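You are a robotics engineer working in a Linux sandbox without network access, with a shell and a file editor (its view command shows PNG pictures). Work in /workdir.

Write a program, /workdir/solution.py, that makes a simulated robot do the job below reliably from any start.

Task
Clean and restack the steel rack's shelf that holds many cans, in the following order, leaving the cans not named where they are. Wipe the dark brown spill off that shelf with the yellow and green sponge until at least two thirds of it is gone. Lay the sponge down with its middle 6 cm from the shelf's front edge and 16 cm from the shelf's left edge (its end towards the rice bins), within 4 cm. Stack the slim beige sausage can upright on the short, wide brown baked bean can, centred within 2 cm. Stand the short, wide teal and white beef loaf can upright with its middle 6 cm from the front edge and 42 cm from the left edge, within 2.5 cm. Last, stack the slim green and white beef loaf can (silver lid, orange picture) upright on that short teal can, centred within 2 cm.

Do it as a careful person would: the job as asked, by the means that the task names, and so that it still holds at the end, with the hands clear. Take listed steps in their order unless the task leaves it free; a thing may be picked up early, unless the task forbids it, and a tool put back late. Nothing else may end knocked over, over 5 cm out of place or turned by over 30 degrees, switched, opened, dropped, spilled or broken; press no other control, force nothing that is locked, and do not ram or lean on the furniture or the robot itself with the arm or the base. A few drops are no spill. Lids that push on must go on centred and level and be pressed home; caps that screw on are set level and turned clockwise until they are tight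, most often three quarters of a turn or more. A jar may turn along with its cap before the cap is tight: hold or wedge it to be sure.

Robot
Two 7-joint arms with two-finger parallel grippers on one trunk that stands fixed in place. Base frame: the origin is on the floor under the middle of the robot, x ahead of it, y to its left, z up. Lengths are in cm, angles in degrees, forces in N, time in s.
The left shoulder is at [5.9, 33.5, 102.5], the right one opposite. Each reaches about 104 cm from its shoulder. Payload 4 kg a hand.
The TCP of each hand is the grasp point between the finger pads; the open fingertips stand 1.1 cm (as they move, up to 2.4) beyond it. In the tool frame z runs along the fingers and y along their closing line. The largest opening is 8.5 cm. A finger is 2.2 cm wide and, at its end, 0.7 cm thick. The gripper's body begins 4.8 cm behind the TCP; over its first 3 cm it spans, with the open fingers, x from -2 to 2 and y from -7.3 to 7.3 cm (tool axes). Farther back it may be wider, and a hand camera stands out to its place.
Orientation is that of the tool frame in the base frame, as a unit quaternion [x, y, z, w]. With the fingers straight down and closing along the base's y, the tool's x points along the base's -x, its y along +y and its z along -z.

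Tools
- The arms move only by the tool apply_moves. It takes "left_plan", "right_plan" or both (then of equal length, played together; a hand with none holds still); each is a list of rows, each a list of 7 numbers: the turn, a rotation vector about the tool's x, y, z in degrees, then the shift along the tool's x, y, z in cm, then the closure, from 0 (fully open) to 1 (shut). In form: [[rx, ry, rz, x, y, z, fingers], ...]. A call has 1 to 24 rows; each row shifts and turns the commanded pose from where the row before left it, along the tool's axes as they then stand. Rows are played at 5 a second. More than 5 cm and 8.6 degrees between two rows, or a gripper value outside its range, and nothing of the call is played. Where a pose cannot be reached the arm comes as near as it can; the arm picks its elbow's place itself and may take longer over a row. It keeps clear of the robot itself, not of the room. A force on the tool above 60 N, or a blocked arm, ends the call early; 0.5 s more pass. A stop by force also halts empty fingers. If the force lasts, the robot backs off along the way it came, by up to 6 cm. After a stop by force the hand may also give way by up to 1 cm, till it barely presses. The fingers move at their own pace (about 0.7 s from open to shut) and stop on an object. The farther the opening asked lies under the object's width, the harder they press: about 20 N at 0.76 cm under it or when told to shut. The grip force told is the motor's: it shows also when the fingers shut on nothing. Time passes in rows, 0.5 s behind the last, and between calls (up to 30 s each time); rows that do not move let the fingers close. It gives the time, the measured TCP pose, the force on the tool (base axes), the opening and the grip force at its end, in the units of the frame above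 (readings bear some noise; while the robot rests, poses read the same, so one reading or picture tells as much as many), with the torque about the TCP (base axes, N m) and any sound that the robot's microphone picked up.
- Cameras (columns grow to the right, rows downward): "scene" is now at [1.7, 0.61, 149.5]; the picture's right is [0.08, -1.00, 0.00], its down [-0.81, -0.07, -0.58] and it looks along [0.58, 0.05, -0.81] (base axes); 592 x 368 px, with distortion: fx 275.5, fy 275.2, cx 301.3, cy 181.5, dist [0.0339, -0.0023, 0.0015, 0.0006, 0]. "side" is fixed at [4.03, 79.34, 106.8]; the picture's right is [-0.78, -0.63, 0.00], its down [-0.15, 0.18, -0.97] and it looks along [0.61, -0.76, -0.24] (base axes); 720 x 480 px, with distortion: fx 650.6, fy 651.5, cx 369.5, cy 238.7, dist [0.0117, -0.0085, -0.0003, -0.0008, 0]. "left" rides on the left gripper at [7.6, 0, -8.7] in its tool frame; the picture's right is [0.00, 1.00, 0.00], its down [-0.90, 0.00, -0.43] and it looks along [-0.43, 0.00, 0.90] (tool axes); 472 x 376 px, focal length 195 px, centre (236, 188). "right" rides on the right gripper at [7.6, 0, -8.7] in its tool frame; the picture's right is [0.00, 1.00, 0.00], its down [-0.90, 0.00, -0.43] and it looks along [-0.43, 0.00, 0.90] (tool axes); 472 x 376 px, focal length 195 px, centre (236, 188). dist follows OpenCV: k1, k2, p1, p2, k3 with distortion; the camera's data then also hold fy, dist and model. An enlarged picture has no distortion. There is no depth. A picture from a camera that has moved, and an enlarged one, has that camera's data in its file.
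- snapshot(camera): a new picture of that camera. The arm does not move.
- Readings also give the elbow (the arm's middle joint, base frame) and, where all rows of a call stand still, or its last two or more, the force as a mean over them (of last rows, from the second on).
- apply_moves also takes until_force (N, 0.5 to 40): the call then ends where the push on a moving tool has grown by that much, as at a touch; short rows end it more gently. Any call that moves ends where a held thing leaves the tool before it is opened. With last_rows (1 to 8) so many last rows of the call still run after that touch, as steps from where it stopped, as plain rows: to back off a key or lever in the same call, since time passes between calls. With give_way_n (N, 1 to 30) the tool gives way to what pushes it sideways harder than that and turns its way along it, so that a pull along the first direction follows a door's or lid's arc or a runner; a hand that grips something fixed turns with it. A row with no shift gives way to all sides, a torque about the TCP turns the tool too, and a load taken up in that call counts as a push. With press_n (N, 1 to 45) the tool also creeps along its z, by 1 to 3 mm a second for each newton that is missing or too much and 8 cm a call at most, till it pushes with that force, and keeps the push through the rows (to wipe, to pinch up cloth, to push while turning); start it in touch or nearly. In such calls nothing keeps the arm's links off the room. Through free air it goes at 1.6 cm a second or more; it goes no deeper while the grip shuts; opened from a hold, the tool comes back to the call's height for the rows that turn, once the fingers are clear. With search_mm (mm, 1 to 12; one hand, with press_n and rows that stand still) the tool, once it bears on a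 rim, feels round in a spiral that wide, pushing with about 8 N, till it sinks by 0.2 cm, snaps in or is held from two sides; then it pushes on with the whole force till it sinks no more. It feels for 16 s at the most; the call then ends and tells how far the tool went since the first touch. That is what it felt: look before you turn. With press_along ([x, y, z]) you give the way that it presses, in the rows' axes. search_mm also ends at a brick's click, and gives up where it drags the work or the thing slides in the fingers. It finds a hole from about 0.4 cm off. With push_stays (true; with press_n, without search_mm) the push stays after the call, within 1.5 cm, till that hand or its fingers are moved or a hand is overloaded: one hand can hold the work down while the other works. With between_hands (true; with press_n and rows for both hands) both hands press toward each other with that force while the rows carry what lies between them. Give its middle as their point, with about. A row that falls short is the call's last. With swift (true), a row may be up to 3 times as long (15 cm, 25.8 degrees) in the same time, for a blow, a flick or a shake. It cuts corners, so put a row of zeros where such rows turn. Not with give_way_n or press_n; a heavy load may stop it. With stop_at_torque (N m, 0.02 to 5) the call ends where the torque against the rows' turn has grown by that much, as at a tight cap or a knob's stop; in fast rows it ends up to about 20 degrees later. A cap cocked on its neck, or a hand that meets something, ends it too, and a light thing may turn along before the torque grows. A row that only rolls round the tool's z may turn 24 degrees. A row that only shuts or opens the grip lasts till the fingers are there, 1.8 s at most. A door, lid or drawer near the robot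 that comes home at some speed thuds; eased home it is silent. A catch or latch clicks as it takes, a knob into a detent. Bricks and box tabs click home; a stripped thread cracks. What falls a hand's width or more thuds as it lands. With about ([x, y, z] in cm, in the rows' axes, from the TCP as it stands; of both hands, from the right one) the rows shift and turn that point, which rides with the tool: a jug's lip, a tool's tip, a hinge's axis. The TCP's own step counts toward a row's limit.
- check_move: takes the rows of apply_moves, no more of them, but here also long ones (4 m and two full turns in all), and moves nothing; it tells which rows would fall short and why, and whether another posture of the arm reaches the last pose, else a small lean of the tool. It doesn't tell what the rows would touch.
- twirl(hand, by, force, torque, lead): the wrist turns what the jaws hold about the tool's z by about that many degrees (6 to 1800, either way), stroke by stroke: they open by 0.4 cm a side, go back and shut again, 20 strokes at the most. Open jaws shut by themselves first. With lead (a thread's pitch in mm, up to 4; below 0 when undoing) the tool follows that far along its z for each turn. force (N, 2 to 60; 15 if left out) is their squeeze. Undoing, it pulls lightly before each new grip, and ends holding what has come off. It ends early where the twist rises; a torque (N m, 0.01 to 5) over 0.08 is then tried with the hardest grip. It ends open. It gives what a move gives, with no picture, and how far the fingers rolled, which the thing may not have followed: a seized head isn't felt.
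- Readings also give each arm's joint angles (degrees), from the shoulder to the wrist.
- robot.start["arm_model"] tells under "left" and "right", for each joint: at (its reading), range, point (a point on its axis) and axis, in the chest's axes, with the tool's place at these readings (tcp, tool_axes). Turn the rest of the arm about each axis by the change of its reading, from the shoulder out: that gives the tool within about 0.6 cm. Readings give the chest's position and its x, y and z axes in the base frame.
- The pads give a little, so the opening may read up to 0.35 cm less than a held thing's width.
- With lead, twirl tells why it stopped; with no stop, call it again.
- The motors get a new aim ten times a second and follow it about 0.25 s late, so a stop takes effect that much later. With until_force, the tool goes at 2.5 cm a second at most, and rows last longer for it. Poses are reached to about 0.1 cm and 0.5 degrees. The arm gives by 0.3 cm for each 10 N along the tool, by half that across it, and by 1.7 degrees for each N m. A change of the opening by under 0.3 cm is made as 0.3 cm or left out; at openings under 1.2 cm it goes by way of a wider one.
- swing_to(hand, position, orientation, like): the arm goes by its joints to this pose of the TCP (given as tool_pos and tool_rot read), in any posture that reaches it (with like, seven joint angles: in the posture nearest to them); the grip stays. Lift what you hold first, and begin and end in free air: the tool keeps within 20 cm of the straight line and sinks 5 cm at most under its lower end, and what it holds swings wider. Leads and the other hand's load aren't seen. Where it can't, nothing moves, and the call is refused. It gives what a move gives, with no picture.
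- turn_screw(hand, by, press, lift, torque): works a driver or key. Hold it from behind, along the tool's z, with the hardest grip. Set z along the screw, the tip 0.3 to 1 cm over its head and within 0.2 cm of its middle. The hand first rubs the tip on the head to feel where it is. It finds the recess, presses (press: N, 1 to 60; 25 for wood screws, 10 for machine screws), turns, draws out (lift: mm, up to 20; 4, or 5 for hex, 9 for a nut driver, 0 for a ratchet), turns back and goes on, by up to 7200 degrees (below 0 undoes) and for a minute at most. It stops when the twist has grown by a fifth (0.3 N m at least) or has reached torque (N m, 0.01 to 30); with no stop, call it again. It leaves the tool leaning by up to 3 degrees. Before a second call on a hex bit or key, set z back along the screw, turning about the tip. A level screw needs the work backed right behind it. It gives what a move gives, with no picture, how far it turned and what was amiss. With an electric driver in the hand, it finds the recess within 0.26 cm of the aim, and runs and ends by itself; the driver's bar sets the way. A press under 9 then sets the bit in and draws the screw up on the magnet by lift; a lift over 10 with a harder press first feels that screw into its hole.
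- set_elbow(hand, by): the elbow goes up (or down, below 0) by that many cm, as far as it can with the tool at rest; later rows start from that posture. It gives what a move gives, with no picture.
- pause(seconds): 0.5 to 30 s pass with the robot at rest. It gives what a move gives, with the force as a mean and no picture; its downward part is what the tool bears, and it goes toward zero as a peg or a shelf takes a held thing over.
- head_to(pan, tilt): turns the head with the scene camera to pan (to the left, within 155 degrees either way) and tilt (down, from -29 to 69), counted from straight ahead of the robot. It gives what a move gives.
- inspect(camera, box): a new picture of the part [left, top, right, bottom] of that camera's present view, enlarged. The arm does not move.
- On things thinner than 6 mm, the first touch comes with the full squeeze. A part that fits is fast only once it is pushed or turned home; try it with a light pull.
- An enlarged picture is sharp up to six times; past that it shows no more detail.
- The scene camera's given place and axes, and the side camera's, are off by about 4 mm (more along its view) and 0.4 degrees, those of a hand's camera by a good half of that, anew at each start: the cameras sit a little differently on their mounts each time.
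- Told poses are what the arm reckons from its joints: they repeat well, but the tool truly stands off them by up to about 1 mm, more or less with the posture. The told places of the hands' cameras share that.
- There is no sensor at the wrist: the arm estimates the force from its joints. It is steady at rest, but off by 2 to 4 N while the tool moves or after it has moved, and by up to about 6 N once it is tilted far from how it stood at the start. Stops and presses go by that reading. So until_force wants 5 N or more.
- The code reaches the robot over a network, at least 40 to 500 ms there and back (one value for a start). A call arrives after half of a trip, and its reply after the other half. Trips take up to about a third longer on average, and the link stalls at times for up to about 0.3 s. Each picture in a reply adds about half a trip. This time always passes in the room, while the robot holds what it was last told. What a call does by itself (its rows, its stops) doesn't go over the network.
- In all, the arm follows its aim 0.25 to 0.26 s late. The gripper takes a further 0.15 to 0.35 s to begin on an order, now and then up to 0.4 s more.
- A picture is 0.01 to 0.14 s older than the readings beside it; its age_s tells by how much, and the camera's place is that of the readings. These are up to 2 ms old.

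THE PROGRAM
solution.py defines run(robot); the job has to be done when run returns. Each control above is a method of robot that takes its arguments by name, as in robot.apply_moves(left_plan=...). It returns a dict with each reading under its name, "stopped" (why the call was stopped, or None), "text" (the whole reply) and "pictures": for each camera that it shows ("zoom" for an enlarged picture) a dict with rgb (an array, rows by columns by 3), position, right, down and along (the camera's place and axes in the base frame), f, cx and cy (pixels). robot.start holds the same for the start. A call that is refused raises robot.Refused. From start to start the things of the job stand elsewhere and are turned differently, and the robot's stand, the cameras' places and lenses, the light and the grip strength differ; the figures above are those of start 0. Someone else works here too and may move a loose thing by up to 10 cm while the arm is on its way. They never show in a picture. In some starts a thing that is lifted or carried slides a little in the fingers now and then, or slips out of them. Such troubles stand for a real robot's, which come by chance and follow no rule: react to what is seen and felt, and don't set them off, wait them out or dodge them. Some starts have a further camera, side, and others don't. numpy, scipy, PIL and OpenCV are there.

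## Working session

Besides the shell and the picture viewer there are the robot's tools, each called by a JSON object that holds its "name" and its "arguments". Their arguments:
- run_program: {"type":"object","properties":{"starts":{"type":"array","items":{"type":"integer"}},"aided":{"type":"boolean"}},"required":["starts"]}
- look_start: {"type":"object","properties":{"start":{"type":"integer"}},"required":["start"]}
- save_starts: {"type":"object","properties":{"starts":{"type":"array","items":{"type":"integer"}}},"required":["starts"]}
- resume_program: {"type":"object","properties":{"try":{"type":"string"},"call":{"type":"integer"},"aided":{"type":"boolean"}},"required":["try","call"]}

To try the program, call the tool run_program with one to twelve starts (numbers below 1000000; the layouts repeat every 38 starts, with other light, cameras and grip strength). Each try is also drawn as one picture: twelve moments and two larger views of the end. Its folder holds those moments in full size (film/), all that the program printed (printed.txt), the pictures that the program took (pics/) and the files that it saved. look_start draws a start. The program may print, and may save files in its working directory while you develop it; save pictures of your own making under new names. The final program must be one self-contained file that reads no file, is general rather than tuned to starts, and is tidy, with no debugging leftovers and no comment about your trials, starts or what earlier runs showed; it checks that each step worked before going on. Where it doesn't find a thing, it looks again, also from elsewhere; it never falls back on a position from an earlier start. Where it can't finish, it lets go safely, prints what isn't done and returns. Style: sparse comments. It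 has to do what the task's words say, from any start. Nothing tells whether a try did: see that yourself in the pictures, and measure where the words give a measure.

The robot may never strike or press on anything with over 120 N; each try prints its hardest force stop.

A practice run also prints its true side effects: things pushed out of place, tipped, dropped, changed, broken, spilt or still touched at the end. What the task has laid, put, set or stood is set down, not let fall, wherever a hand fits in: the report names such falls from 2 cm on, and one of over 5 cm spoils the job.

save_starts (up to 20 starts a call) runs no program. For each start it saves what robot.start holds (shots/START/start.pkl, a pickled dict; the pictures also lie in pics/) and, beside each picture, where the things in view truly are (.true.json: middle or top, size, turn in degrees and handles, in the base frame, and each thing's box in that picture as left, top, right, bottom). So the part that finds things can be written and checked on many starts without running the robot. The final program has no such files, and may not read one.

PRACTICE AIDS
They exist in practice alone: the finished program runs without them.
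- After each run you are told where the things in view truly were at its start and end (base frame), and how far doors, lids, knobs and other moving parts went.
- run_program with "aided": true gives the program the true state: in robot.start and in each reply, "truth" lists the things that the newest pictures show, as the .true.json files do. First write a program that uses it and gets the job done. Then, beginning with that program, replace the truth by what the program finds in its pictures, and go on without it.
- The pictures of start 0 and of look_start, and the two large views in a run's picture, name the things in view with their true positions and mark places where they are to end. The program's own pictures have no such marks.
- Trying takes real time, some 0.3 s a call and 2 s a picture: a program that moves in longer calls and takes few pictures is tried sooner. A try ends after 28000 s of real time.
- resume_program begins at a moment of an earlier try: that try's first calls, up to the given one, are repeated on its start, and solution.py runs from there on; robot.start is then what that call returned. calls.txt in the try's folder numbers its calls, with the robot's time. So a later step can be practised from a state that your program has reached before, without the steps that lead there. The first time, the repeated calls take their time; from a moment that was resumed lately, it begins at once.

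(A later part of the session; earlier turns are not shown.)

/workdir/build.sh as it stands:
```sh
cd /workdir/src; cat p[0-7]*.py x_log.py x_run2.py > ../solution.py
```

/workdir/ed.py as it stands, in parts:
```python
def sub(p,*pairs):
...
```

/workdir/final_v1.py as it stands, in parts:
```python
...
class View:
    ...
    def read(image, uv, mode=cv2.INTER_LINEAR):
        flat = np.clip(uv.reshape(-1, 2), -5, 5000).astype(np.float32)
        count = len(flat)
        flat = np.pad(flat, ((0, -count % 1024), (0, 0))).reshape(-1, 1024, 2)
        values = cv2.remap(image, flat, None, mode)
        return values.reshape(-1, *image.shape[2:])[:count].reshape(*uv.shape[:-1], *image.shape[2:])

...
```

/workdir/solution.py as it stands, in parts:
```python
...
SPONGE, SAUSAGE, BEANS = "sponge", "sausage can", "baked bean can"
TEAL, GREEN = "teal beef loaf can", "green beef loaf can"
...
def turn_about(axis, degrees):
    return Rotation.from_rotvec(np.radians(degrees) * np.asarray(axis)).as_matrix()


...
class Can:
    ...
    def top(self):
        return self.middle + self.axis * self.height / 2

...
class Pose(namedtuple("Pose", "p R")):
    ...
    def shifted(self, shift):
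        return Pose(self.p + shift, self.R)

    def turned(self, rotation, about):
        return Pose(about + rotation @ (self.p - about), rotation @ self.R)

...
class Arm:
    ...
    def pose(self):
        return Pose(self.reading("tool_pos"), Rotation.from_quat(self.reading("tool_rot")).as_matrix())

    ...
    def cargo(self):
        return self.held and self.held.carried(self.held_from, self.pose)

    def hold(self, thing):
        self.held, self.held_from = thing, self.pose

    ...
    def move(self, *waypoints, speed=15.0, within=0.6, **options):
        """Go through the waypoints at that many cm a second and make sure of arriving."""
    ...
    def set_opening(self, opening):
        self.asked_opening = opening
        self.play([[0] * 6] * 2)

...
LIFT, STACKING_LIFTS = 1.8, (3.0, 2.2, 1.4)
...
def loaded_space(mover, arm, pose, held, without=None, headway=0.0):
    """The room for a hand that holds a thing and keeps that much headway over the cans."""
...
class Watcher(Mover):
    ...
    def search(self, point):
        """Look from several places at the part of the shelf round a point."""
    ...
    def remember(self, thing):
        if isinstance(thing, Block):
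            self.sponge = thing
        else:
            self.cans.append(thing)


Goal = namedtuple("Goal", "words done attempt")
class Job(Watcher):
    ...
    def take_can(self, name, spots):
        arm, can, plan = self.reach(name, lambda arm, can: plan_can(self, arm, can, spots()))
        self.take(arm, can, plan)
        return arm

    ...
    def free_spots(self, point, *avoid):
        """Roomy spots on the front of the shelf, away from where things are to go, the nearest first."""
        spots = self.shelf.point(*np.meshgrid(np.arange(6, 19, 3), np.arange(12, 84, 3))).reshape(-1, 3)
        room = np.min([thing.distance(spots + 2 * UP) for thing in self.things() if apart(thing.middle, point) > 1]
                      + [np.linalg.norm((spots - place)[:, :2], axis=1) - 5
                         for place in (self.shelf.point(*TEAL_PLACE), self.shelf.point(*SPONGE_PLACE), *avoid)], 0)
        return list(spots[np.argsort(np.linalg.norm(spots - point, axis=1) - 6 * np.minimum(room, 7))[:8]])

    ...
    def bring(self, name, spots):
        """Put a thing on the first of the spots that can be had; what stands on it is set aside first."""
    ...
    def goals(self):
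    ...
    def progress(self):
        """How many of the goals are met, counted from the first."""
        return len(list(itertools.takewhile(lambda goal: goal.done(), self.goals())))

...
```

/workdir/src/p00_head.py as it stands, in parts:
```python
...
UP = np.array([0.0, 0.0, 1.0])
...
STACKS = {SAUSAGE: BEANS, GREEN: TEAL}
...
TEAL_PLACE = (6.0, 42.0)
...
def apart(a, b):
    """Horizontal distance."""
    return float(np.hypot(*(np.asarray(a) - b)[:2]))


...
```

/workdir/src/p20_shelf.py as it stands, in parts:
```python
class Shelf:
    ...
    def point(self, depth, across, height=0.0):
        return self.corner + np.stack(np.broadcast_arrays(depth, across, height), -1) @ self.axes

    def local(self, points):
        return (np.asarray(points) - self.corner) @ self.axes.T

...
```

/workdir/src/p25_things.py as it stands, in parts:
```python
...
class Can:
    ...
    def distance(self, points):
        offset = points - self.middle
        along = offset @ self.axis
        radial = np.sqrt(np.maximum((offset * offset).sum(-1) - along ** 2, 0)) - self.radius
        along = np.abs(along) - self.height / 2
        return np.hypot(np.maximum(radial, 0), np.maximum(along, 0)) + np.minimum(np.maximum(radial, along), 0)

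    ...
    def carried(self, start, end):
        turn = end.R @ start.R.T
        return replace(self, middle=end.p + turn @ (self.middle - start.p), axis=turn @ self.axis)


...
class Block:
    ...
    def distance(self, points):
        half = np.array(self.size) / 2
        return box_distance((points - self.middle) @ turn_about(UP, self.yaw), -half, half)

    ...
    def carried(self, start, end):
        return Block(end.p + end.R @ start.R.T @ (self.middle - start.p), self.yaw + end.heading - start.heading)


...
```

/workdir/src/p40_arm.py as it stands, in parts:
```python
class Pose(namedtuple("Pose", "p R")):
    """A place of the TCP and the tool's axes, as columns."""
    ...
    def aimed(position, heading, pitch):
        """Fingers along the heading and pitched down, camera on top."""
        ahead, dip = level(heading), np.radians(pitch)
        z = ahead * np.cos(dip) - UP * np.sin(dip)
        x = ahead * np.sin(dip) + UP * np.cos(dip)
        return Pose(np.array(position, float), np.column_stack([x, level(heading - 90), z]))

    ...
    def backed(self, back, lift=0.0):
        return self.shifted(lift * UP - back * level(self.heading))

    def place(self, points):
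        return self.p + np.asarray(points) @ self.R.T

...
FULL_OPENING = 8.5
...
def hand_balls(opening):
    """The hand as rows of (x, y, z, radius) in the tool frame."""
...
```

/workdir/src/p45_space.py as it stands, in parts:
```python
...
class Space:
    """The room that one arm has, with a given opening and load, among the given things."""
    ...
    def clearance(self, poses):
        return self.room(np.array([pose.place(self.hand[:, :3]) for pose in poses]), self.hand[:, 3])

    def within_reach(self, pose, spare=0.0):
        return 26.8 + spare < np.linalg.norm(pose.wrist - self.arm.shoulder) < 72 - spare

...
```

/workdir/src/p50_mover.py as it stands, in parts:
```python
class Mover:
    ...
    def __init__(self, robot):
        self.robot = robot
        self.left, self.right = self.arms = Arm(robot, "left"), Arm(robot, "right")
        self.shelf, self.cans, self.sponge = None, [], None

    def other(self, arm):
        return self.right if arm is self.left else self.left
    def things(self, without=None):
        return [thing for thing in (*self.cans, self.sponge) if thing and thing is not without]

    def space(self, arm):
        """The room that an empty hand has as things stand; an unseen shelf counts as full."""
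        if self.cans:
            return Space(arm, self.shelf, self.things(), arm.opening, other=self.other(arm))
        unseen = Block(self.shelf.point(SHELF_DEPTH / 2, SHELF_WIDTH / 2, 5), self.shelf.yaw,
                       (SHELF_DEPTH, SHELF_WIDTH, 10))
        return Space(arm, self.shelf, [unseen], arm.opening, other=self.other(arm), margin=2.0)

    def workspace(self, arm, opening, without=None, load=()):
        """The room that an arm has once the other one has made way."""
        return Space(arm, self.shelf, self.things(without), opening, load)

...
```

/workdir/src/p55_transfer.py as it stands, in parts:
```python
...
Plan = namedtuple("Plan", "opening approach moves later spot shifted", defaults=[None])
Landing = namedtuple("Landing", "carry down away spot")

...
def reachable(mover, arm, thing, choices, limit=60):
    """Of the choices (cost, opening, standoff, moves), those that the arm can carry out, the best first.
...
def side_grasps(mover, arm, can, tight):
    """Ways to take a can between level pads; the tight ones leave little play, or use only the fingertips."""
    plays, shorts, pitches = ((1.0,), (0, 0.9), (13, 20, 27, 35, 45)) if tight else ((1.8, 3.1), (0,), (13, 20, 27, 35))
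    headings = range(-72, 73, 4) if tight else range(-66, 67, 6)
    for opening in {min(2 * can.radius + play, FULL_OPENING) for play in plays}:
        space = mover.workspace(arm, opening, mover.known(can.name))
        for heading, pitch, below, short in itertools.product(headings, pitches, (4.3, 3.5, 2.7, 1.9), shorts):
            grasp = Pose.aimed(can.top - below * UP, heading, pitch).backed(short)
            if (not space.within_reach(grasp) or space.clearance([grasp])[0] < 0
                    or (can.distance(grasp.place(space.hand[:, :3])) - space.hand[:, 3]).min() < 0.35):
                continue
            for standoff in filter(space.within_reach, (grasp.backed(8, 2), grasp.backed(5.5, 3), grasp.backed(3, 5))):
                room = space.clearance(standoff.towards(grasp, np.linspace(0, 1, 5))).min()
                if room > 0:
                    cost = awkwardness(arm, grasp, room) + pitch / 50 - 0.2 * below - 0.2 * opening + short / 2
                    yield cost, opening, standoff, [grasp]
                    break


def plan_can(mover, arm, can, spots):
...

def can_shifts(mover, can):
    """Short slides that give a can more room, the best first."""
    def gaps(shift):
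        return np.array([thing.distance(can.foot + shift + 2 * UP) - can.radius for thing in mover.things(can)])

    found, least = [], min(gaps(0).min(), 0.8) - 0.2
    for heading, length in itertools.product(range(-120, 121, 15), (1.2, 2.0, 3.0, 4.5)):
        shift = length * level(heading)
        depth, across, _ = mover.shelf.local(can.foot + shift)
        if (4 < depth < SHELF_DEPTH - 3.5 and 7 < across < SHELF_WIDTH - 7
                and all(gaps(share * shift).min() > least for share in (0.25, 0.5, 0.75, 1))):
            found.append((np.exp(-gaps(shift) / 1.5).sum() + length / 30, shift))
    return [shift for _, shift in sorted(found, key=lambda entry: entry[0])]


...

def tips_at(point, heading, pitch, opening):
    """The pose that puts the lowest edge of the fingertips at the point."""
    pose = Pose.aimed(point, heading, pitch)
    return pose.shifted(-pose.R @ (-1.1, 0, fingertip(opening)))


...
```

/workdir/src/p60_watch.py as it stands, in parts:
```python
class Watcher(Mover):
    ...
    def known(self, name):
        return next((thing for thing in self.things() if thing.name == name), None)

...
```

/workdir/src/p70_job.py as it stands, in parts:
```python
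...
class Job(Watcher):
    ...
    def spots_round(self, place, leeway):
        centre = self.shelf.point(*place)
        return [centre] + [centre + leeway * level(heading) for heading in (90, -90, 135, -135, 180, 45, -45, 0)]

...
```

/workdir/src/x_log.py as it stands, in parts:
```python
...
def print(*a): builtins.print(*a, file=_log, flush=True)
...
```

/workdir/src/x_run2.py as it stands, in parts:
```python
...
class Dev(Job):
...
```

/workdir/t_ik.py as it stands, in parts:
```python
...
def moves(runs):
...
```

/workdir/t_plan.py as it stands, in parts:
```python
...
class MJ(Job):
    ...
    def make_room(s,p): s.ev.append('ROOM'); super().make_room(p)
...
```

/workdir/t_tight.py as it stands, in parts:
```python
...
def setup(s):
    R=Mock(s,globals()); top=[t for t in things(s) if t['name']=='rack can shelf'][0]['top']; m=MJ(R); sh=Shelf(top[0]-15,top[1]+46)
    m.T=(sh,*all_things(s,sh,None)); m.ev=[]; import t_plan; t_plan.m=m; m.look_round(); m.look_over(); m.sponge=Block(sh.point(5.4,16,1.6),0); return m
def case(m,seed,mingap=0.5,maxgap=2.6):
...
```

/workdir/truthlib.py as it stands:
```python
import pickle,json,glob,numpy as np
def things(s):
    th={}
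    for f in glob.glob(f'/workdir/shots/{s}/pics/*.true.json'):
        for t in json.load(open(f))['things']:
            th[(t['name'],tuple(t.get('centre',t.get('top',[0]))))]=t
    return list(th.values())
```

View /workdir/v/wipe16.png

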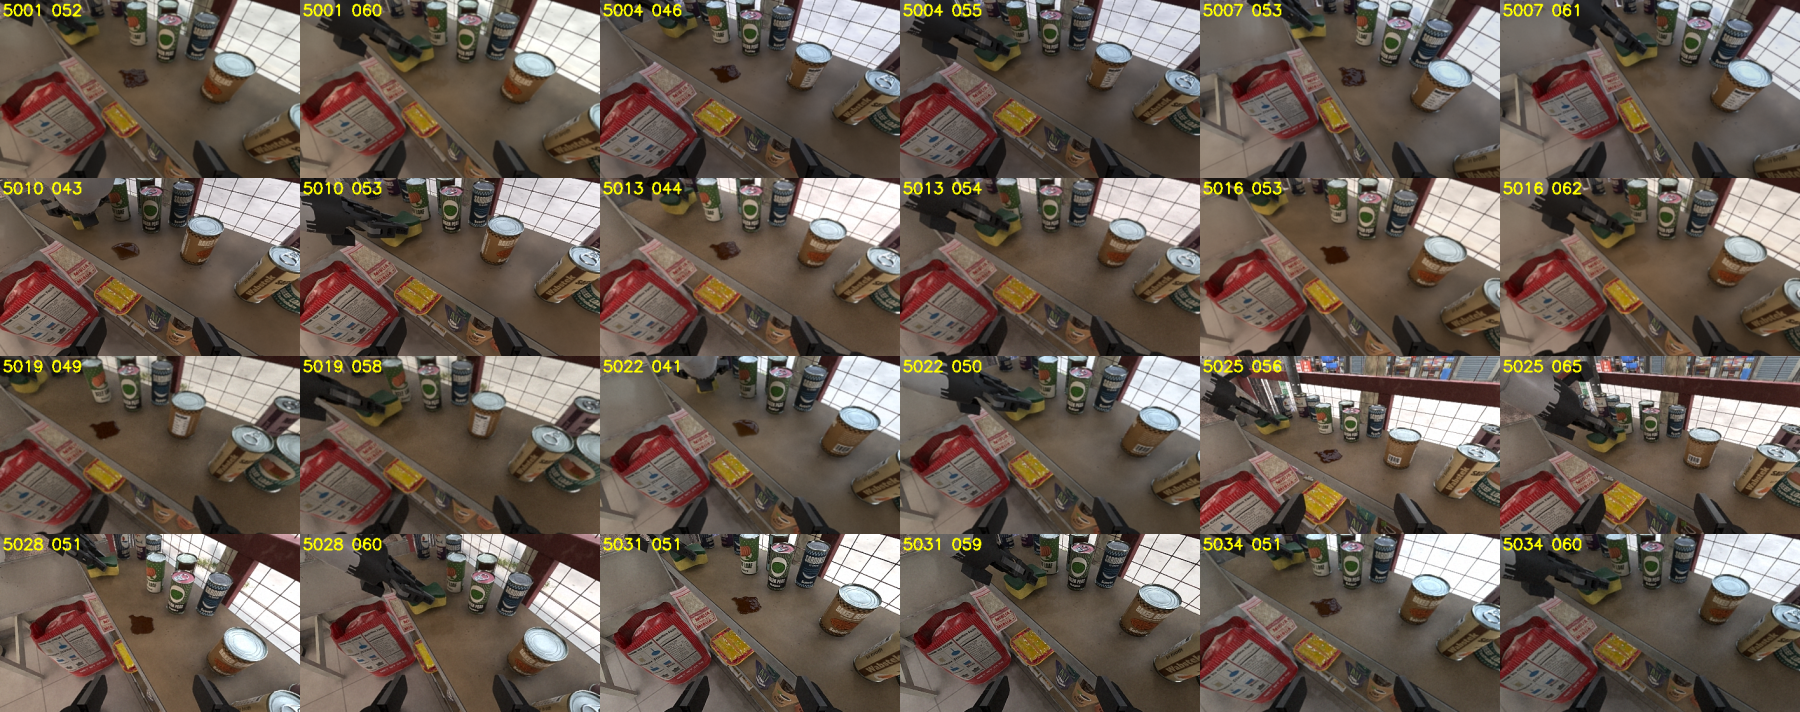

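```bash
cd /workdir && cp src/p55_transfer.py src/old_p55_nudge.txt && cat ed.py && python - <<'E'
from ed import sub
s=open('src/p55_transfer.py').read()
a=s.index('def can_shifts'); b=s.index('def tips_at')
s=s[:a]+s[b:]
open('src/p55_transfer.py','w').write(s)
E
cat src/p[0-7]*.py > /tmp/cur.py; diff final_v1.py /tmp/cur.py; cat src/x_run2.py src/x_survey.py ev.py
```

```text
def sub(p,*pairs):
    import glob
    p=glob.glob('/workdir/src/'+p+'*')[0] if '/' not in p else p
    s=open(p).read()
    for a,b in zip(pairs[::2],pairs[1::2]):
        if isinstance(a,tuple):
            i=s.index(a[0]); j=s.index(a[1],i) if a[1] else len(s); s=s[:i]+b+s[j:]
        else:
            assert a in s,a; s=s.replace(a,b)
    open(p,'w').write(s)
263c263
<     seen_from: float = 99.0
---
>     seen_from: float = np.inf
1142,1144c1142,1144
< # The hand takes the approach and looks, then goes through the moves; the later poses and the spot
< # tell where it will work after that.
< Plan = namedtuple("Plan", "opening approach moves later spot")
---
> # The hand takes the approach and looks, then goes through the moves; the later poses and the spot tell where
> # it will work after that. If the moves only shift the thing, shifted is the thing as it should be then.
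> Plan = namedtuple("Plan", "opening approach moves later spot shifted", defaults=[None])
1210c1210
<         space = mover.workspace(arm, opening, can)
---
>         space = mover.workspace(arm, opening, mover.known(can.name))
1308c1308
<             return Plan(opening, approach, moves, [], spot)
---
>             return Plan(opening, approach, moves, [], spot, sponge.carried(moves[1], moves[-2]))


TRUE = {}
TN = {SAUSAGE: 'sausage can', BEANS: 'baked bean can', TEAL: 'family size beef loaf can', GREEN: 'small beef loaf can', SPONGE: 'sponge'}
def note_truth(r):
    for t in r.get('truth') or []:
        if 'centre' in t and (t['name'].endswith(' can') and 'brine' not in t['name'] and t['centre'][1] > -60 or t['name'] == 'sponge'):
            old = TRUE.get(t['name']); TRUE[t['name']] = np.array(t['centre'])
            if old is not None and np.linalg.norm(old-t['centre']) > 0.35: print('      true move', t['name'], old, '->', np.array(t['centre']), t.get('tilt', ''))
def err(t):
    return (t.middle-TRUE[TN[t.name]]).round(1) if t and TN.get(t.name) in TRUE else t and t.middle.round(1)
_fit_held = fit_held
def fit_held(grasp, pose, view):
    can = grasp.can.carried(grasp.pose, pose); f = _fit_held(grasp, pose, view); print('    held fit', round(f.match, 2), 'foot moved', f.foot-can.foot, 'axis', f.axis, 'err', err(can), '->', err(f)); return f
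_find_sponge = find_sponge
def find_sponge(views, shelf):
    b, m = _find_sponge(views, shelf)
    if m > .45: print('    sponge', round(m, 2), shelf.local(b.middle)[:2].round(1), round(b.yaw), 'err', err(b))
    return b, m
Failed.__init__ = lambda s, t: (Exception.__init__(s, t), print('    TROUBLE', t))[0]
class Dev(Job):
    rec = []
    def cargo_view(s, arm):
        v = super().cargo_view(arm); s.record(v.pic); return v
    def view(s, pic):
        s.record(pic); return super().view(pic)
    def bring(s, name, spots):
        print('STEP', name); super().bring(name, spots)
    def make_room(s, place):
        print('STEP ROOM'); super().make_room(place)
    def look_over(s):
        print('STEP LL'); super().look_over(); print('    PROGRESS', s.progress())
    def record(s, pic):
        note_truth(s.robot.last)
        s.rec.append(dict(pic=pic, truth=s.robot.last.get('truth'), call=s.robot.n, tag=[f.name for f in traceback.extract_stack()[-7:-2]], balls=np.vstack([b.balls() for b in s.arms]), shelf=(*s.shelf.corner[:2], s.shelf.yaw),
            things=[dict(vars(t)) for t in s.things()], cargo=[(a.side, dict(vars(a.cargo))) for a in s.arms if a.held], poses={b.side: (b.pose.p, b.pose.R, b.opening) for b in s.arms}))
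    def take_stock(s, views):
        super().take_stock(views)
        print('    STOCK', len(views), 'views', len(s.cans), 'cans; shelf', s.shelf.corner, round(s.shelf.yaw, 2), ' '.join('%s %.2f/%.2f %s' % (c.name[:5], likeness(c, c.name), max(likeness(o, c.name) for o in s.cans if o is not c), err(c)) for c in s.cans if c.name))
    def glance(s, arm):
        gone = super().glance(arm); print('    glance', arm.side[0], len(s.rec)-1, 'GONE %s' % [(t.name, s.shelf.local(t.middle).round(1).tolist()) for t in gone] if gone else '', ' '.join('%s %s' % (c.name[:2], err(c)[:2]) for c in s.cans if c.name and apart(c.middle, arm.pose.p) < 15)); return gone
    def wipe_once(s):
        super().wipe_once(); print('    WIPED', s.stained.sum()/16, 'of', s.spill.sum()/16)
_run = run
def run(robot):
    global Job
    np.set_printoptions(precision=2, suppress=True, linewidth=200)
    Job = Dev
    try: _run(Spy(robot))
    except Exception as e: print(traceback.format_exc()); builtins.print('EXC', repr(e))
    finally:
        pickle.dump(Dev.rec, open('rec.pkl', 'wb'))
        pickle.dump(CALLS, open('calls.pkl', 'wb'))
        for l in open('log.txt'):
            if l.startswith('Stopped'): builtins.print(l)
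import pickle, time
def brief(a): print(a.side, 't', round(a.reply['time'],1), a.pose.p.round(1), round(a.pose.heading), round(a.pose.pitch), 'q', a.joints.round(), 'F', a.reading('wrist_force'), a.opening, a.reading('grip_force'))
def true_things(truth):
    cans=[Can(np.array(t['centre']),t['size'][0]/2,t['size'][2],name=t['name']) for t in truth if t['name'].endswith(' can') and 72<t['centre'][2]<100]
    sp=None
    for t in truth:
        if t['name']=='sponge':
            c = np.array(t['corners'])[:, :2]; e = c[1]-c[0]; e2 = c[2]-c[1]
            if np.hypot(*e2) > np.hypot(*e): e = e2
            sp=Block(np.array(t['centre']),(np.degrees(np.arctan2(e[1], e[0]))+90) % 180-90)
    return cans,sp
def survey(m, snap):
    for a in m.arms: m.draw_back(a)
    for a, spans in ((m.right, ((40,70),(64,93))), (m.left, ((24,54),(-1,30)))):
        if a is m.left: m.park(m.right)
        m.unfold(a)
        for span in spans:
            tg=np.array([m.shelf.point(d,l,z) for l in span for d,z in((0,0),(26,9))])
            assert m.face(a,tg,deepest=-5); brief(a); snap(a)
"""compact outcome of dev runs"""
import sys,pickle,re,numpy as np
from truthlib import things
np.set_printoptions(precision=1,suppress=True,linewidth=200)
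for run in sys.argv[1:]:
    L=open(run+'/log.txt').read().split('\n'); s=int(run.split('start')[1]); top=[t for t in things(s%38) if t['name']=='rack can shelf'][0]['top']; F,Y=top[0]-15,top[1]+46
    o=[]; n=0; first=True; held=False
    for l in L:
        m=re.match(r'  #(\d+)',l)
        if m:
            n=int(m[1])
            if 'stopped' in l and 'as much as' not in l: o.append(f'#{n} STOP')
        elif l.startswith('STEP'): o.append('|'+l.split()[1][:2])
        elif l.startswith('    STOCK'):
            k=re.search(r'(\d+) views (\d+) cans',l); nm=re.findall(r'(\w+) +(-?\d\.\d\d)/(-?\d\.\d\d)',l)
            o.append(f'S{k[1]}:{k[2]}'+(' '+' '.join(f'{a[0]}{b[1:]}/{c}' for a,b,c in sorted(nm)) if first else '' if len(nm)==4 else ''.join(a[0] for a,_,_ in nm))); first=False
        elif 'WIPED' in l: o.append('W%.0f/%.0f'%(float(l.split()[1]),float(l.split()[3])))
        elif 'TROUBLE' in l and 'print' not in l: o.append(f'#{n}!'+l[12:].replace('stopped in row','')[:48])
        elif 'GONE' in l: o.append(f'#{n} v'+l.split()[2]+' GONE '+re.search(r"\[\((.*)\)\]",l)[1][:60])
        elif 'held fit' in l:
            v=[np.array(x.split(),float) for x in re.findall(r'\[([^\]]*)\]',l)]; mt=float(l.split()[2])
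            if np.linalg.norm(v[0])>.7 or np.linalg.norm(v[3])>.5 or mt<1.0: o.append(f'#{n}H{mt}{v[0]}e{v[3]}')
    print(run[5:],f'F{F:.0f}',' '.join(o))
```

```bash
cd /workdir && python - <<'E'
from ed import sub
sub('p55', ('# The hand takes the approach','Landing ='), '''# The hand takes the approach and looks, then goes through the moves; the later poses and the spot
# tell where it will work after that.
Plan = namedtuple("Plan", "opening approach moves later spot")
''',
'space = mover.workspace(arm, opening, mover.known(can.name))','space, hand = mover.workspace(arm, opening, can), hand_balls(opening)',
'(can.distance(grasp.place(space.hand[:, :3])) - space.hand[:, 3]).min() < 0.35','(can.distance(grasp.place(hand[:, :3])) - hand[:, 3]).min() < 0.35',
', sponge.carried(moves[1], moves[-2]))',')')
sub('p50','''        self.shelf, self.cans, self.sponge = None, [], None
''','''        self.shelf, self.cans, self.sponge = None, [], None
        self.brush = 0.0
''',
'''"""The room that an arm has once the other one has made way."""
        return Space(arm, self.shelf, self.things(without), opening, load)''','''"""The room that an arm has once the other one has made way; the fingers' backs may brush things a little."""
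        return Space(arm, self.shelf, self.things(without), opening - 2 * self.brush, load)''')
E
cat > t_tight2.py <<'E'
from t_tight import *
C={32:[3216,-1],0:[0,15,23],5:[504,509,515,519,525,533,-1],7:[708,716,729,731,734,-1],19:[1907,1919,1927,1934,1937,-1],11:[1104,1113,1122,1131,1133]}
for s in map(int,sys.argv[1:]):
    m=setup(s)
    for seed in C[s]:
        t,gaps=case(m,seed if seed>=0 else 2)
        if seed<0: t.middle=m.shelf.point(23.3,25.8,4.4); gaps=[1.3,3.8]
        arms=sorted(m.arms,key=lambda a:-a.sign*t.middle[1]); t0=time.time(); L=m.shelf.local(t.middle)[:2]
        for m.brush in (0.35,0.7,1.0):
            p=next(filter(None,(plan_can(m,a,t,[m.known(STACKS[t.name]).top] if t.name in STACKS else m.spots_round(TEAL_PLACE,1.2)) for a in arms)),None)
            if p: break
        o='b%.2f %.0f/%.0f/%.1f o%.1f short %.1f'%(m.brush,p.moves[-1].heading,p.moves[-1].pitch,t.top[2]-p.moves[-1].p[2],p.opening,apart(p.moves[-1].p,t.middle)) if p else 'NO GRASP'
        print('F%d %d:%s(%.0f,%.0f)g%.1f/%.1f'%(m.shelf.corner[0],seed,t.name[:2],*L,*gaps[:2]),o,'%.0fs'%(time.time()-t0),flush=True); m.brush=0
E
export OMP_NUM_THREADS=1; (python t_tight2.py 32 0 5 > /tmp/a.txt 2>&1 &  python t_tight2.py 7 19 11 > /tmp/b.txt 2>&1; wait); cat /tmp/a.txt /tmp/b.txt
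```

```text
F65 3216:sa(17,70)g0.7/1.5 NO GRASP 3s
F65 -1:gr(23,26)g1.3/3.8 b0.70 4/13/4.3 o6.4 short 0.9 2s
F60 0:sa(16,69)g1.5/2.8 NO GRASP 4s
F60 15:sa(18,68)g1.8/2.5 NO GRASP 4s
F60 23:gr(12,37)g1.2/1.8 b1.00 -60/13/4.3 o6.4 short 0.0 5s
F70 504:sa(16,69)g1.6/2.7 NO GRASP 3s
F70 509:gr(12,37)g1.5/1.9 b0.70 -56/20/4.3 o6.4 short 0.0 3s
F70 515:gr(24,26)g1.4/3.8 b0.70 8/13/4.3 o6.4 short 0.9 1s
F70 519:sa(17,69)g1.6/2.3 NO GRASP 3s
F70 525:sa(20,68)g1.1/2.5 NO GRASP 2s
F70 533:gr(12,36)g1.8/2.1 b0.35 -52/13/4.3 o6.4 short 0.0 1s
F70 -1:gr(23,26)g1.3/3.8 b0.70 4/13/4.3 o6.4 short 0.9 1s
F55 708:sa(19,70)g0.5/1.5 b0.70 -32/20/3.5 o6.4 short 0.9 4s
F55 716:gr(11,37)g1.2/2.3 b1.00 -56/13/4.3 o6.4 short 0.0 4s
F55 729:sa(20,65)g1.2/3.9 b1.00 20/27/3.5 o6.4 short 0.9 4s
F55 731:gr(26,28)g2.0/3.8 NO GRASP 4s
F55 734:gr(11,36)g1.9/2.8 b0.35 -48/13/4.3 o6.4 short 0.0 1s
F55 -1:gr(23,26)g1.3/3.8 b0.70 4/13/4.3 o6.4 short 0.9 2s
F70 1907:gr(12,38)g0.6/1.4 b0.70 -60/13/4.3 o6.4 short 0.9 2s
F70 1919:gr(11,37)g0.9/2.1 NO GRASP 4s
F70 1927:te(22,80)g0.6/1.0 NO GRASP 2s
F70 1934:gr(24,28)g1.6/3.5 b0.70 -8/13/4.3 o6.4 short 0.0 1s
F70 1937:gr(25,29)g0.7/4.6 NO GRASP 2s
F70 -1:gr(23,26)g1.3/3.8 b0.70 4/13/4.3 o6.4 short 0.9 1s
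F50 1104:sa(17,69)g1.4/2.2 NO GRASP 4s
F50 1113:sa(21,67)g1.4/1.7 NO GRASP 5s
F50 1122:sa(17,70)g1.4/1.8 NO GRASP 5s
F50 1131:sa(19,69)g0.7/2.4 NO GRASP 5s
F50 1133:gr(9,36)g1.0/4.4 b1.00 -56/20/4.3 o6.4 short 0.9 5s
```

```bash
cd /workdir && cat > t_tight3.py <<'E'
from t_tight import *
for s,seeds in {7:[731],19:[1919,1937],0:[0,15,23],11:[1133,1113]}.items():
  m=setup(s)
  for seed in seeds:
    t,gaps=case(m,seed); print(seed,m.shelf.local(t.middle).round(1).tolist(),np.round(gaps[:3],1).tolist())
    for m.brush in (0.35,0.7,1.0):
        o=[]
        for a in m.arms:
            g=list(side_grasps(m,a,t,True)); r=list(reachable(m,a,t,g)); o.append((len(g),len(r)))
        print('  ',m.brush,o)
    m.brush=0
E
OMP_NUM_THREADS=1 python t_tight3.py
```

```text
731 [25.6, 27.9, 4.4] [2.0, 3.8, 10.5]
   0.35 [(0, 0), (0, 0)]
   0.7 [(0, 0), (0, 0)]
   1.0 [(0, 0), (0, 0)]
1919 [11.1, 37.1, 4.4] [0.9, 2.1, 7.1]
   0.35 [(0, 0), (0, 0)]
   0.7 [(0, 0), (0, 0)]
   1.0 [(0, 0), (0, 0)]
1937 [24.6, 29.0, 4.4] [0.7, 4.6, 9.0]
   0.35 [(0, 0), (0, 0)]
   0.7 [(0, 0), (0, 0)]
   1.0 [(0, 0), (0, 0)]
0 [16.4, 69.3, 4.4] [1.5, 2.8, 3.0]
   0.35 [(0, 0), (0, 0)]
   0.7 [(0, 0), (0, 0)]
   1.0 [(1, 1), (1, 1)]
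15 [17.7, 67.9, 4.4] [1.8, 2.5, 3.1]
   0.35 [(0, 0), (0, 0)]
   0.7 [(0, 0), (0, 0)]
   1.0 [(0, 0), (0, 0)]
23 [11.6, 37.1, 4.4] [1.2, 1.8, 6.6]
   0.35 [(0, 0), (0, 0)]
   0.7 [(0, 0), (0, 0)]
   1.0 [(51, 45), (0, 0)]
1133 [9.4, 35.6, 4.4] [1.0, 4.4, 8.6]
   0.35 [(0, 0), (0, 0)]
   0.7 [(2, 0), (0, 0)]
   1.0 [(34, 13), (0, 0)]
1113 [20.6, 66.8, 4.4] [1.4, 1.7, 5.4]
   0.35 [(0, 0), (0, 0)]
   0.7 [(0, 0), (0, 0)]
   1.0 [(0, 0), (0, 0)]
```

```bash
cd /workdir && python - <<'E'
from ed import sub
sub('p55', ('    plays, shorts, pitches = ((1.0,)','            for standoff in filter(space.within_reach, (grasp.backed(8, 2)'),
'''    plays, shorts, pitches, headings = (1.8, 3.1), (0,), (13, 20, 27, 35), range(-66, 67, 6)
    if tight:
        plays, shorts = (1.0 - 0.4 * mover.brush,), (0, 0.9 + 0.5 * mover.brush)
        pitches, headings = (*pitches, 45), range(-72, 73, 4)
    for opening in {min(2 * can.radius + play, FULL_OPENING) for play in plays}:
        space, hand = mover.workspace(arm, opening, can), hand_balls(opening)
        for heading, pitch, below, short in itertools.product(headings, pitches, (4.3, 3.5, 2.7, 1.9), shorts):
            grasp = Pose.aimed(can.top - below * UP, heading, pitch).backed(short)
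            if (not space.within_reach(grasp) or space.clearance([grasp])[0] < 0
                    or (can.distance(grasp.place(hand[:, :3])) - hand[:, 3]).min() < 0.35 * min(*plays, 1)):
                continue
''')
E
export OMP_NUM_THREADS=1; (python t_tight2.py 32 0 5 > /tmp/a.txt 2>&1 &  python t_tight2.py 7 19 11 > /tmp/b.txt 2>&1; wait); cat /tmp/a.txt /tmp/b.txt
```

```text
F65 3216:sa(17,70)g0.7/1.5 b1.00 -52/27/3.5 o6.0 short 1.4 3s
F65 -1:gr(23,26)g1.3/3.8 b0.70 12/13/4.3 o6.1 short 0.0 2s
F60 0:sa(16,69)g1.5/2.8 b1.00 -12/13/4.3 o6.0 short 1.4 4s
F60 15:sa(18,68)g1.8/2.5 NO GRASP 4s
F60 23:gr(12,37)g1.2/1.8 b0.70 -48/13/4.3 o6.1 short 1.3 3s
F70 504:sa(16,69)g1.6/2.7 b1.00 -8/13/4.3 o6.0 short 1.4 3s
F70 509:gr(12,37)g1.5/1.9 b0.70 -56/13/3.5 o6.1 short 0.0 3s
F70 515:gr(24,26)g1.4/3.8 b0.70 16/13/4.3 o6.1 short 0.0 1s
F70 519:sa(17,69)g1.6/2.3 b1.00 -12/13/4.3 o6.0 short 1.4 3s
F70 525:sa(20,68)g1.1/2.5 NO GRASP 3s
F70 533:gr(12,36)g1.8/2.1 b0.35 -52/13/4.3 o6.3 short 0.0 1s
F70 -1:gr(23,26)g1.3/3.8 b0.70 12/13/4.3 o6.1 short 0.0 1s
F55 708:sa(19,70)g0.5/1.5 b0.70 -32/27/3.5 o6.1 short 1.2 4s
F55 716:gr(11,37)g1.2/2.3 b0.70 -44/13/4.3 o6.1 short 1.2 3s
F55 729:sa(20,65)g1.2/3.9 b0.70 16/13/1.9 o6.1 short 1.3 2s
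F55 731:gr(26,28)g2.0/3.8 b1.00 -8/13/4.3 o6.0 short 1.4 4s
F55 734:gr(11,36)g1.9/2.8 b0.35 -48/13/4.3 o6.3 short 0.0 1s
F55 -1:gr(23,26)g1.3/3.8 b0.70 12/13/4.3 o6.1 short 0.0 3s
F70 1907:gr(12,38)g0.6/1.4 b0.70 -60/13/4.3 o6.1 short 1.3 2s
F70 1919:gr(11,37)g0.9/2.1 b1.00 -48/13/4.3 o6.0 short 1.4 4s
F70 1927:te(22,80)g0.6/1.0 b1.00 8/13/3.5 o7.6 short 1.4 2s
F70 1934:gr(24,28)g1.6/3.5 b0.35 -4/13/4.3 o6.3 short 1.1 1s
F70 1937:gr(25,29)g0.7/4.6 NO GRASP 2s
F70 -1:gr(23,26)g1.3/3.8 b0.70 12/13/4.3 o6.1 short 0.0 1s
F50 1104:sa(17,69)g1.4/2.2 NO GRASP 5s
F50 1113:sa(21,67)g1.4/1.7 NO GRASP 5s
F50 1122:sa(17,70)g1.4/1.8 NO GRASP 4s
F50 1131:sa(19,69)g0.7/2.4 NO GRASP 5s
F50 1133:gr(9,36)g1.0/4.4 b0.70 -56/20/4.3 o6.1 short 1.2 6s
```

```bash
cd /workdir && python - <<'E'
from ed import sub
sub('p70','Goal = namedtuple("Goal", "words done attempt")','Goal = namedtuple("Goal", "name words done attempt")',
('    def make_room(self, place):','    def spots_round'),'''    def make_room(self, place):
        """Set aside a can next to a blocked place, of those still to be moved anyway, or else allow a closer fit."""
        waiting = [goal.name for goal in self.goals()[self.progress():]]
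        for can in sorted(self.cans, key=lambda can: apart(can.middle, place)):
            if can.name in waiting and not can.stacked and apart(can.middle, place) < 13:
                with suppress(Blocked):
                    self.bring(can.name, lambda: self.free_spots(can.foot, place))
                    return
        self.brush = min(self.brush + 0.35, 1.0)

''',
'''        arm.move(away, speed=7)
''','''        arm.move(away, speed=7)
        self.brush = 0.0
''',
'Goal(f"put the','Goal(name, f"put the','Goal(f"stack the','Goal(name, f"stack the','Goal("wipe the spill"','Goal(SPONGE, "wipe the spill"')
E
cp src/x_fault.py src/x_fault_old.py
cat > src/x_fault.py <<'E'
_bring = Dev.bring
def _fbring(s, name, spots):
    F = round(s.shelf.corner[0] / 5) * 5
    where = {50: (9.6, 35.5), 55: (25.4, 27.9), 60: (11.6, 37.0), 70: (24, 28.2)}.get(F)
    if name == GREEN and where and not getattr(s, 'fault', 0):
        s.fault = 1; spot = s.shelf.point(*where)
        can = s.known(GREEN); home = can.middle.copy(); can.middle = spot + 4.4 * UP
        for s.brush in (0.35, .7, 1.0, 1.2):
            plan = plan_can(s, s.left, can, spots())
            if plan: break
        g = plan.moves[-1]; can.middle = home; s.brush = 0
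        arm = s.take_can(GREEN, spots)
        there = arm.pose.turned(turn_about(UP, g.heading - arm.pose.heading), arm.cargo.foot).shifted(spot - arm.cargo.foot)
        route = loaded_space(s, arm, arm.pose, arm.cargo).route(arm.joints, arm.pose, there.backed(8, LIFT))
        arm.move(*route[0], speed=9); arm.move(there.backed(2.5, 0.4), speed=5); arm.move(there.backed(2.5), speed=3)
        thing = arm.cargo; arm.hold(None); arm.set_opening(6.2); arm.move(there.backed(9, 1), speed=7); arm.set_opening(3.0)
        push = Pose.aimed(spot + 2.6 * UP, g.heading, 22).backed(4.55)
        arm.move(push.backed(4), speed=6); arm.move(push, speed=2); arm.move(push.backed(7, 2), speed=7)
        thing.middle = spot + 4.4 * UP; thing.seen_from = np.inf; s.remember(thing); print('STEP TUCKED'); s.search(spot)
    return _bring(s, name, spots)
Dev.bring = _fbring
E
sh build.sh; cat src/x_fault.py >> solution.py; python - <<'E'
from truthlib import things
from collections import defaultdict
D=defaultdict(list)
for s in range(38):
    top=[t for t in things(s) if t['name']=='rack can shelf'][0]['top']; D[round(top[0]-15)].append(s)
print(dict(D))
E
OMP_NUM_THREADS=1 python t_plan.py 3
```

```text
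{60: [0, 2, 3, 6, 10, 15, 20, 22, 30], 65: [1, 4, 14, 18, 23, 24, 25, 28, 32, 33, 34, 35, 36], 70: [5, 8, 9, 13, 17, 19, 26, 27, 37], 55: [7, 16, 29], 50: [11, 12, 21, 31]}
3 60  ok Pr v6 spL58/35<18,0 spL37/45 >6,16 saR-30/13 >17,57 teR0/20 >6,42 grL-18/13 >6,42 v4 14s 171s
```

{"name": "run_program", "arguments": {"starts": [5010,3,16,17,21], "aided": true}}

```text
start 5010: the program ran to its end; ended at 216 s after 125 calls; force stops 0; side effects: none; picture: runs/017_start5010/film.png
truly, at the start (base frame, cm): sponge middle [72.6, 20.8, 73.8]; rack can shelf top [80.0, -1.0, 72.2], turned -90.0 degrees; sausage can middle [76.3, -24.8, 76.6], turned -54.0 degrees; baked bean can middle [79.4, -11.3, 75.9], turned -24.0 degrees; family size beef loaf can middle [79.6, -31.7, 76.1], turned -116.0 degrees; small beef loaf can middle [82.0, 14.5, 76.6], turned -82.0 degrees; tomato mackerel can middle [86.6, -4.2, 110.8], turned -85.0 degrees
truly, at the end (base frame, cm): sponge middle [70.2, 29.2, 73.8]; rack can shelf top [80.0, -1.0, 72.2], turned -90.0 degrees; sausage can middle [79.5, -11.2, 84.1], turned -15.0 degrees; baked bean can middle [79.4, -11.3, 75.9], turned -24.0 degrees; family size beef loaf can middle [71.1, 2.9, 76.1], turned -100.0 degrees; small beef loaf can middle [70.9, 2.9, 84.4], turned -82.0 degrees; tomato sardine can middle [81.8, 38.5, 76.6], turned 21.0 degrees; green pea can middle [82.4, 3.6, 76.6], turned -61.0 degrees; brine sardine can middle [88.0, 25.9, 76.6], turned -41.0 degrees; mixed pea can middle [88.7, -28.2, 76.6], turned -68.0 degrees; soy sauce sardine can middle [88.5, 10.0, 76.6], turned -53.0 degrees; chilli sardine can middle [88.4, 34.1, 76.6], turned -83.0 degrees; tuna can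 middle [89.3, -41.7, 75.1], turned -121.0 degrees; brine sardine can middle [89.2, -1.0, 76.6], turned -49.0 degrees; soy sauce pouch middle [68.0, -18.2, 47.7], turned -90.0 degrees; vermicelli pack middle [67.8, 38.5, 50.1], turned 0.0 degrees
truly, parts that move: scoop well glass lid turns from 0 (shut) to 122 (open) degrees: -0 at the start, -0 to -0 on the way, -0 at the end; red rice glass lid turns from 0 (shut) to 122 (open) degrees: -0 at the start, -0 to -0 on the way, -0 at the end

start 3: the program ran to its end; ended at 252 s after 121 calls; force stops 0; side effects: beef loaf can is still touched; picture: runs/017_start3/film.png
truly, at the start (base frame, cm): sponge middle [66.3, 41.0, 73.8]; rack can shelf top [75.1, 4.0, 72.2], turned -90.0 degrees; sausage can middle [71.3, -19.8, 76.6], turned -54.0 degrees; baked bean can middle [76.9, -7.3, 75.9], turned 53.0 degrees; family size beef loaf can middle [74.6, -26.7, 76.1], turned -116.0 degrees; small beef loaf can middle [75.2, 18.9, 76.6], turned -14.0 degrees; tomato mackerel can middle [81.6, 0.8, 110.8], turned -85.0 degrees; mixed pea can middle [83.7, -23.2, 76.6], turned -68.0 degrees; green pea can middle [77.4, 8.6, 76.6], turned -61.0 degrees; tomato sardine can middle [76.8, 43.5, 76.6], turned 21.0 degrees
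truly, at the end (base frame, cm): sponge middle [65.2, 33.8, 73.8]; rack can shelf top [75.1, 4.0, 72.2], turned -90.0 degrees; sausage can middle [76.8, -7.4, 84.1], turned -16.0 degrees; baked bean can middle [76.9, -7.3, 75.9], turned 53.0 degrees; family size beef loaf can middle [65.8, 7.8, 76.1], turned -100.0 degrees; small beef loaf can middle [79.3, 24.7, 78.4], turned -16.0 degrees; brine sardine can middle [83.0, 30.9, 76.6], turned -41.0 degrees; soy sauce sardine can middle [83.5, 15.0, 76.6], turned -53.0 degrees; chilli sardine can middle [83.4, 39.1, 76.6], turned -83.0 degrees; green pea can middle [77.4, 8.6, 76.6], turned -61.0 degrees; tomato sardine can middle [76.8, 43.5, 76.6], turned 21.0 degrees; brine sardine can middle [84.2, 4.0, 76.6], turned -49.0 degrees; mixed pea can middle [83.7, -23.2, 76.6], turned -68.0 degrees; cane vinegar pouch middle [62.8, -3.6, 47.5], turned -90.0 degrees; soy sauce pouch middle [63.0, -13.2, 47.7], turned -90.0 degrees; cooking oil bag middle [80.4, 19.9, 41.8], turned -90.0 degrees
truly, parts that move: red rice glass lid turns from 0 (shut) to 122 (open) degrees: -0 at the start, -0 to -0 on the way, -0 at the end
EXC TypeError("'NoneType' object is not subscriptable")

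start 16: the program ran to its end; ended at 324 s after 151 calls; force stops 0; side effects: none; picture: runs/017_start16/film.png
truly, at the start (base frame, cm): sponge middle [60.6, 21.2, 73.8]; rack can shelf top [70.0, -1.0, 72.2], turned -90.0 degrees; sausage can middle [66.3, -24.8, 76.6], turned -54.0 degrees; baked bean can middle [72.5, -14.4, 75.9], turned -20.0 degrees; family size beef loaf can middle [69.6, -31.7, 76.1], turned -116.0 degrees; small beef loaf can middle [72.0, 14.5, 76.6], turned -82.0 degrees; tomato mackerel can middle [76.6, -4.2, 110.8], turned -85.0 degrees; mixed pea can middle [78.7, -28.2, 76.6], turned -68.0 degrees; green pea can middle [72.4, 3.6, 76.6], turned -61.0 degrees; brine sardine can middle [79.2, -1.0, 76.6], turned -49.0 degrees; tuna can middle [79.3, -41.7, 75.1], turned -121.0 degrees
truly, at the end (base frame, cm): sponge middle [60.1, 28.7, 73.8]; rack can shelf top [70.0, -1.0, 72.2], turned -90.0 degrees; sausage can middle [72.5, -14.4, 84.1], turned -19.0 degrees; baked bean can middle [72.5, -14.4, 75.9], turned -20.0 degrees; family size beef loaf can middle [60.9, 2.7, 76.1], turned -101.0 degrees; small beef loaf can middle [60.9, 2.8, 84.4], turned -84.0 degrees; green pea can middle [72.4, 3.6, 76.6], turned -61.0 degrees; soy sauce sardine can middle [78.7, 9.9, 76.6], turned -56.0 degrees; brine sardine can middle [78.1, 26.0, 76.6], turned -41.0 degrees; tomato sardine can middle [71.8, 38.5, 76.6], turned 21.0 degrees; chilli sardine can middle [78.4, 34.1, 76.6], turned -83.0 degrees; brine sardine can middle [79.2, -1.0, 76.6], turned -49.0 degrees; mixed pea can middle [78.7, -28.2, 76.6], turned -68.0 degrees; vermicelli pack middle [57.8, 38.5, 50.1], turned 0.0 degrees; cooking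 oil bag middle [56.7, 15.3, 41.8], turned -90.0 degrees; soy sauce pouch middle [58.0, -18.2, 47.7], turned -90.0 degrees
truly, parts that move: radio volume knob turns from 0 (shut) to 270 (open) degrees: 0 at the start, 0 to 0 on the way, 0 at the end; radio tuning knob turns from 0 (shut) to 270 (open) degrees: 0 at the start, 0 to 0 on the way, 0 at the end; red rice glass lid turns from 0 (shut) to 122 (open) degrees: -0 at the start, -0 to -0 on the way, -0 at the end; scoop well glass lid turns from 0 (shut) to 122 (open) degrees: -0 at the start, -0 to -0 on the way, -0 at the end

start 17: the program ran to its end; ended at 301 s after 152 calls; force stops 0; side effects: none; picture: runs/017_start17/film.png
truly, at the start (base frame, cm): sponge middle [78.6, 31.5, 73.8]; rack can shelf top [85.1, 4.0, 72.2], turned -90.0 degrees; sausage can middle [81.3, -19.8, 76.6], turned -54.0 degrees; baked bean can middle [86.3, -5.5, 75.9], turned -113.0 degrees; family size beef loaf can middle [84.6, -26.7, 76.1], turned -116.0 degrees; small beef loaf can middle [87.0, 19.5, 76.6], turned -82.0 degrees; tomato sardine can middle [86.8, 43.5, 76.6], turned 21.0 degrees
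truly, at the end (base frame, cm): sponge middle [75.3, 34.1, 73.8]; rack can shelf top [85.1, 4.0, 72.2], turned -90.0 degrees; sausage can middle [86.7, -5.4, 84.1], turned -16.0 degrees; baked bean can middle [86.3, -5.5, 75.9], turned -112.0 degrees; family size beef loaf can middle [76.1, 8.1, 76.1], turned -98.0 degrees; small beef loaf can middle [76.0, 8.1, 84.4], turned -89.0 degrees; tomato sardine can middle [86.8, 43.5, 76.6], turned 21.0 degrees; green pea can middle [87.4, 8.6, 76.6], turned -61.0 degrees; brine sardine can middle [93.6, 31.1, 76.6], turned -34.0 degrees; mixed pea can middle [93.7, -23.2, 76.6], turned -68.0 degrees; chilli sardine can middle [93.4, 39.1, 76.6], turned -83.0 degrees; soy sauce sardine can middle [94.2, 14.4, 76.6], turned -63.0 degrees; tuna can middle [94.3, -36.7, 75.1], turned -121.0 degrees; soy sauce pouch middle [73.0, -13.2, 47.7], turned -90.0 degrees; brine sardine can middle [94.2, 4.0, 76.6], turned -49.0 degrees; vermicelli pack middle [72.8, 43.5, 50.1], turned 0.0 degrees
truly, parts that move: scoop well glass lid turns from 0 (shut) to 122 (open) degrees: -0 at the start, -0 to -0 on the way, -0 at the end; red rice glass lid turns from 0 (shut) to 122 (open) degrees: -0 at the start, -0 to -0 on the way, -0 at the end

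start 21: the program ran to its end; ended at 202 s after 110 calls; force stops 0; side effects: beef loaf can is still touched; picture: runs/017_start21/film.png
truly, at the start (base frame, cm): sponge middle [55.0, 19.9, 73.8]; rack can shelf top [65.1, 4.1, 72.2], turned -90.0 degrees; sausage can middle [61.3, -19.8, 76.6], turned -54.0 degrees; baked bean can middle [67.2, -7.4, 75.9], turned 2.0 degrees; family size beef loaf can middle [64.6, -26.7, 76.1], turned -116.0 degrees; small beef loaf can middle [67.0, 19.5, 76.6], turned -82.0 degrees; tomato mackerel can middle [71.6, 0.8, 110.8], turned -85.0 degrees; radio volume knob middle [62.1, 17.8, 143.8], turned to 0.0 degrees (shut 0.0, open 270.0); radio tuning knob middle [62.1, 13.1, 143.8], turned to 0.0 degrees (shut 0.0, open 270.0); mixed pea can middle [73.7, -23.2, 76.6], turned -68.0 degrees; green pea can middle [67.4, 8.7, 76.6], turned -61.0 degrees; radio middle [67.2, 23.0, 147.8], turned -90.0 degrees; brine sardine can middle [74.2, 4.0, 76.6], turned -49.0 degrees; instant noodle cup middle [67.0, -10.0, 142.3], turned -98.0 degrees
truly, at the end (base frame, cm): sponge middle [55.1, 33.3, 73.8]; rack can shelf top [65.1, 4.1, 72.2], turned -90.0 degrees; sausage can middle [67.4, -7.3, 84.1], turned -16.0 degrees; baked bean can middle [67.2, -7.4, 75.9], turned 2.0 degrees; family size beef loaf can middle [56.0, 7.7, 76.1], turned -101.0 degrees; small beef loaf can middle [67.0, 19.4, 78.4], turned -82.0 degrees; soy sauce sardine can middle [73.5, 15.1, 76.6], turned -53.0 degrees; green pea can middle [67.4, 8.7, 76.6], turned -61.0 degrees; brine sardine can middle [73.0, 30.9, 76.6], turned -41.0 degrees; brine sardine can middle [74.2, 4.0, 76.6], turned -49.0 degrees;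 chilli sardine can middle [73.4, 39.1, 76.6], turned -83.0 degrees; tomato sardine can middle [66.8, 43.6, 76.6], turned 21.0 degrees; mixed pea can middle [73.7, -23.2, 76.6], turned -68.0 degrees; cane vinegar pouch middle [52.8, -3.6, 47.5], turned -90.0 degrees; soy sauce pouch middle [53.0, -13.2, 47.7], turned -90.0 degrees; cooking oil bag middle [64.2, 20.1, 41.8], turned -90.0 degrees
truly, parts that move: radio volume knob turns from 0 (shut) to 270 (open) degrees: 0 at the start, 0 to 0 on the way, 0 at the end; radio tuning knob turns from 0 (shut) to 270 (open) degrees: 0 at the start, 0 to 0 on the way, 0 at the end; red rice glass lid turns from 0 (shut) to 122 (open) degrees: -0 at the start, -0 to -0 on the way, -0 at the end
EXC TypeError("'NoneType' object is not subscriptable")
```

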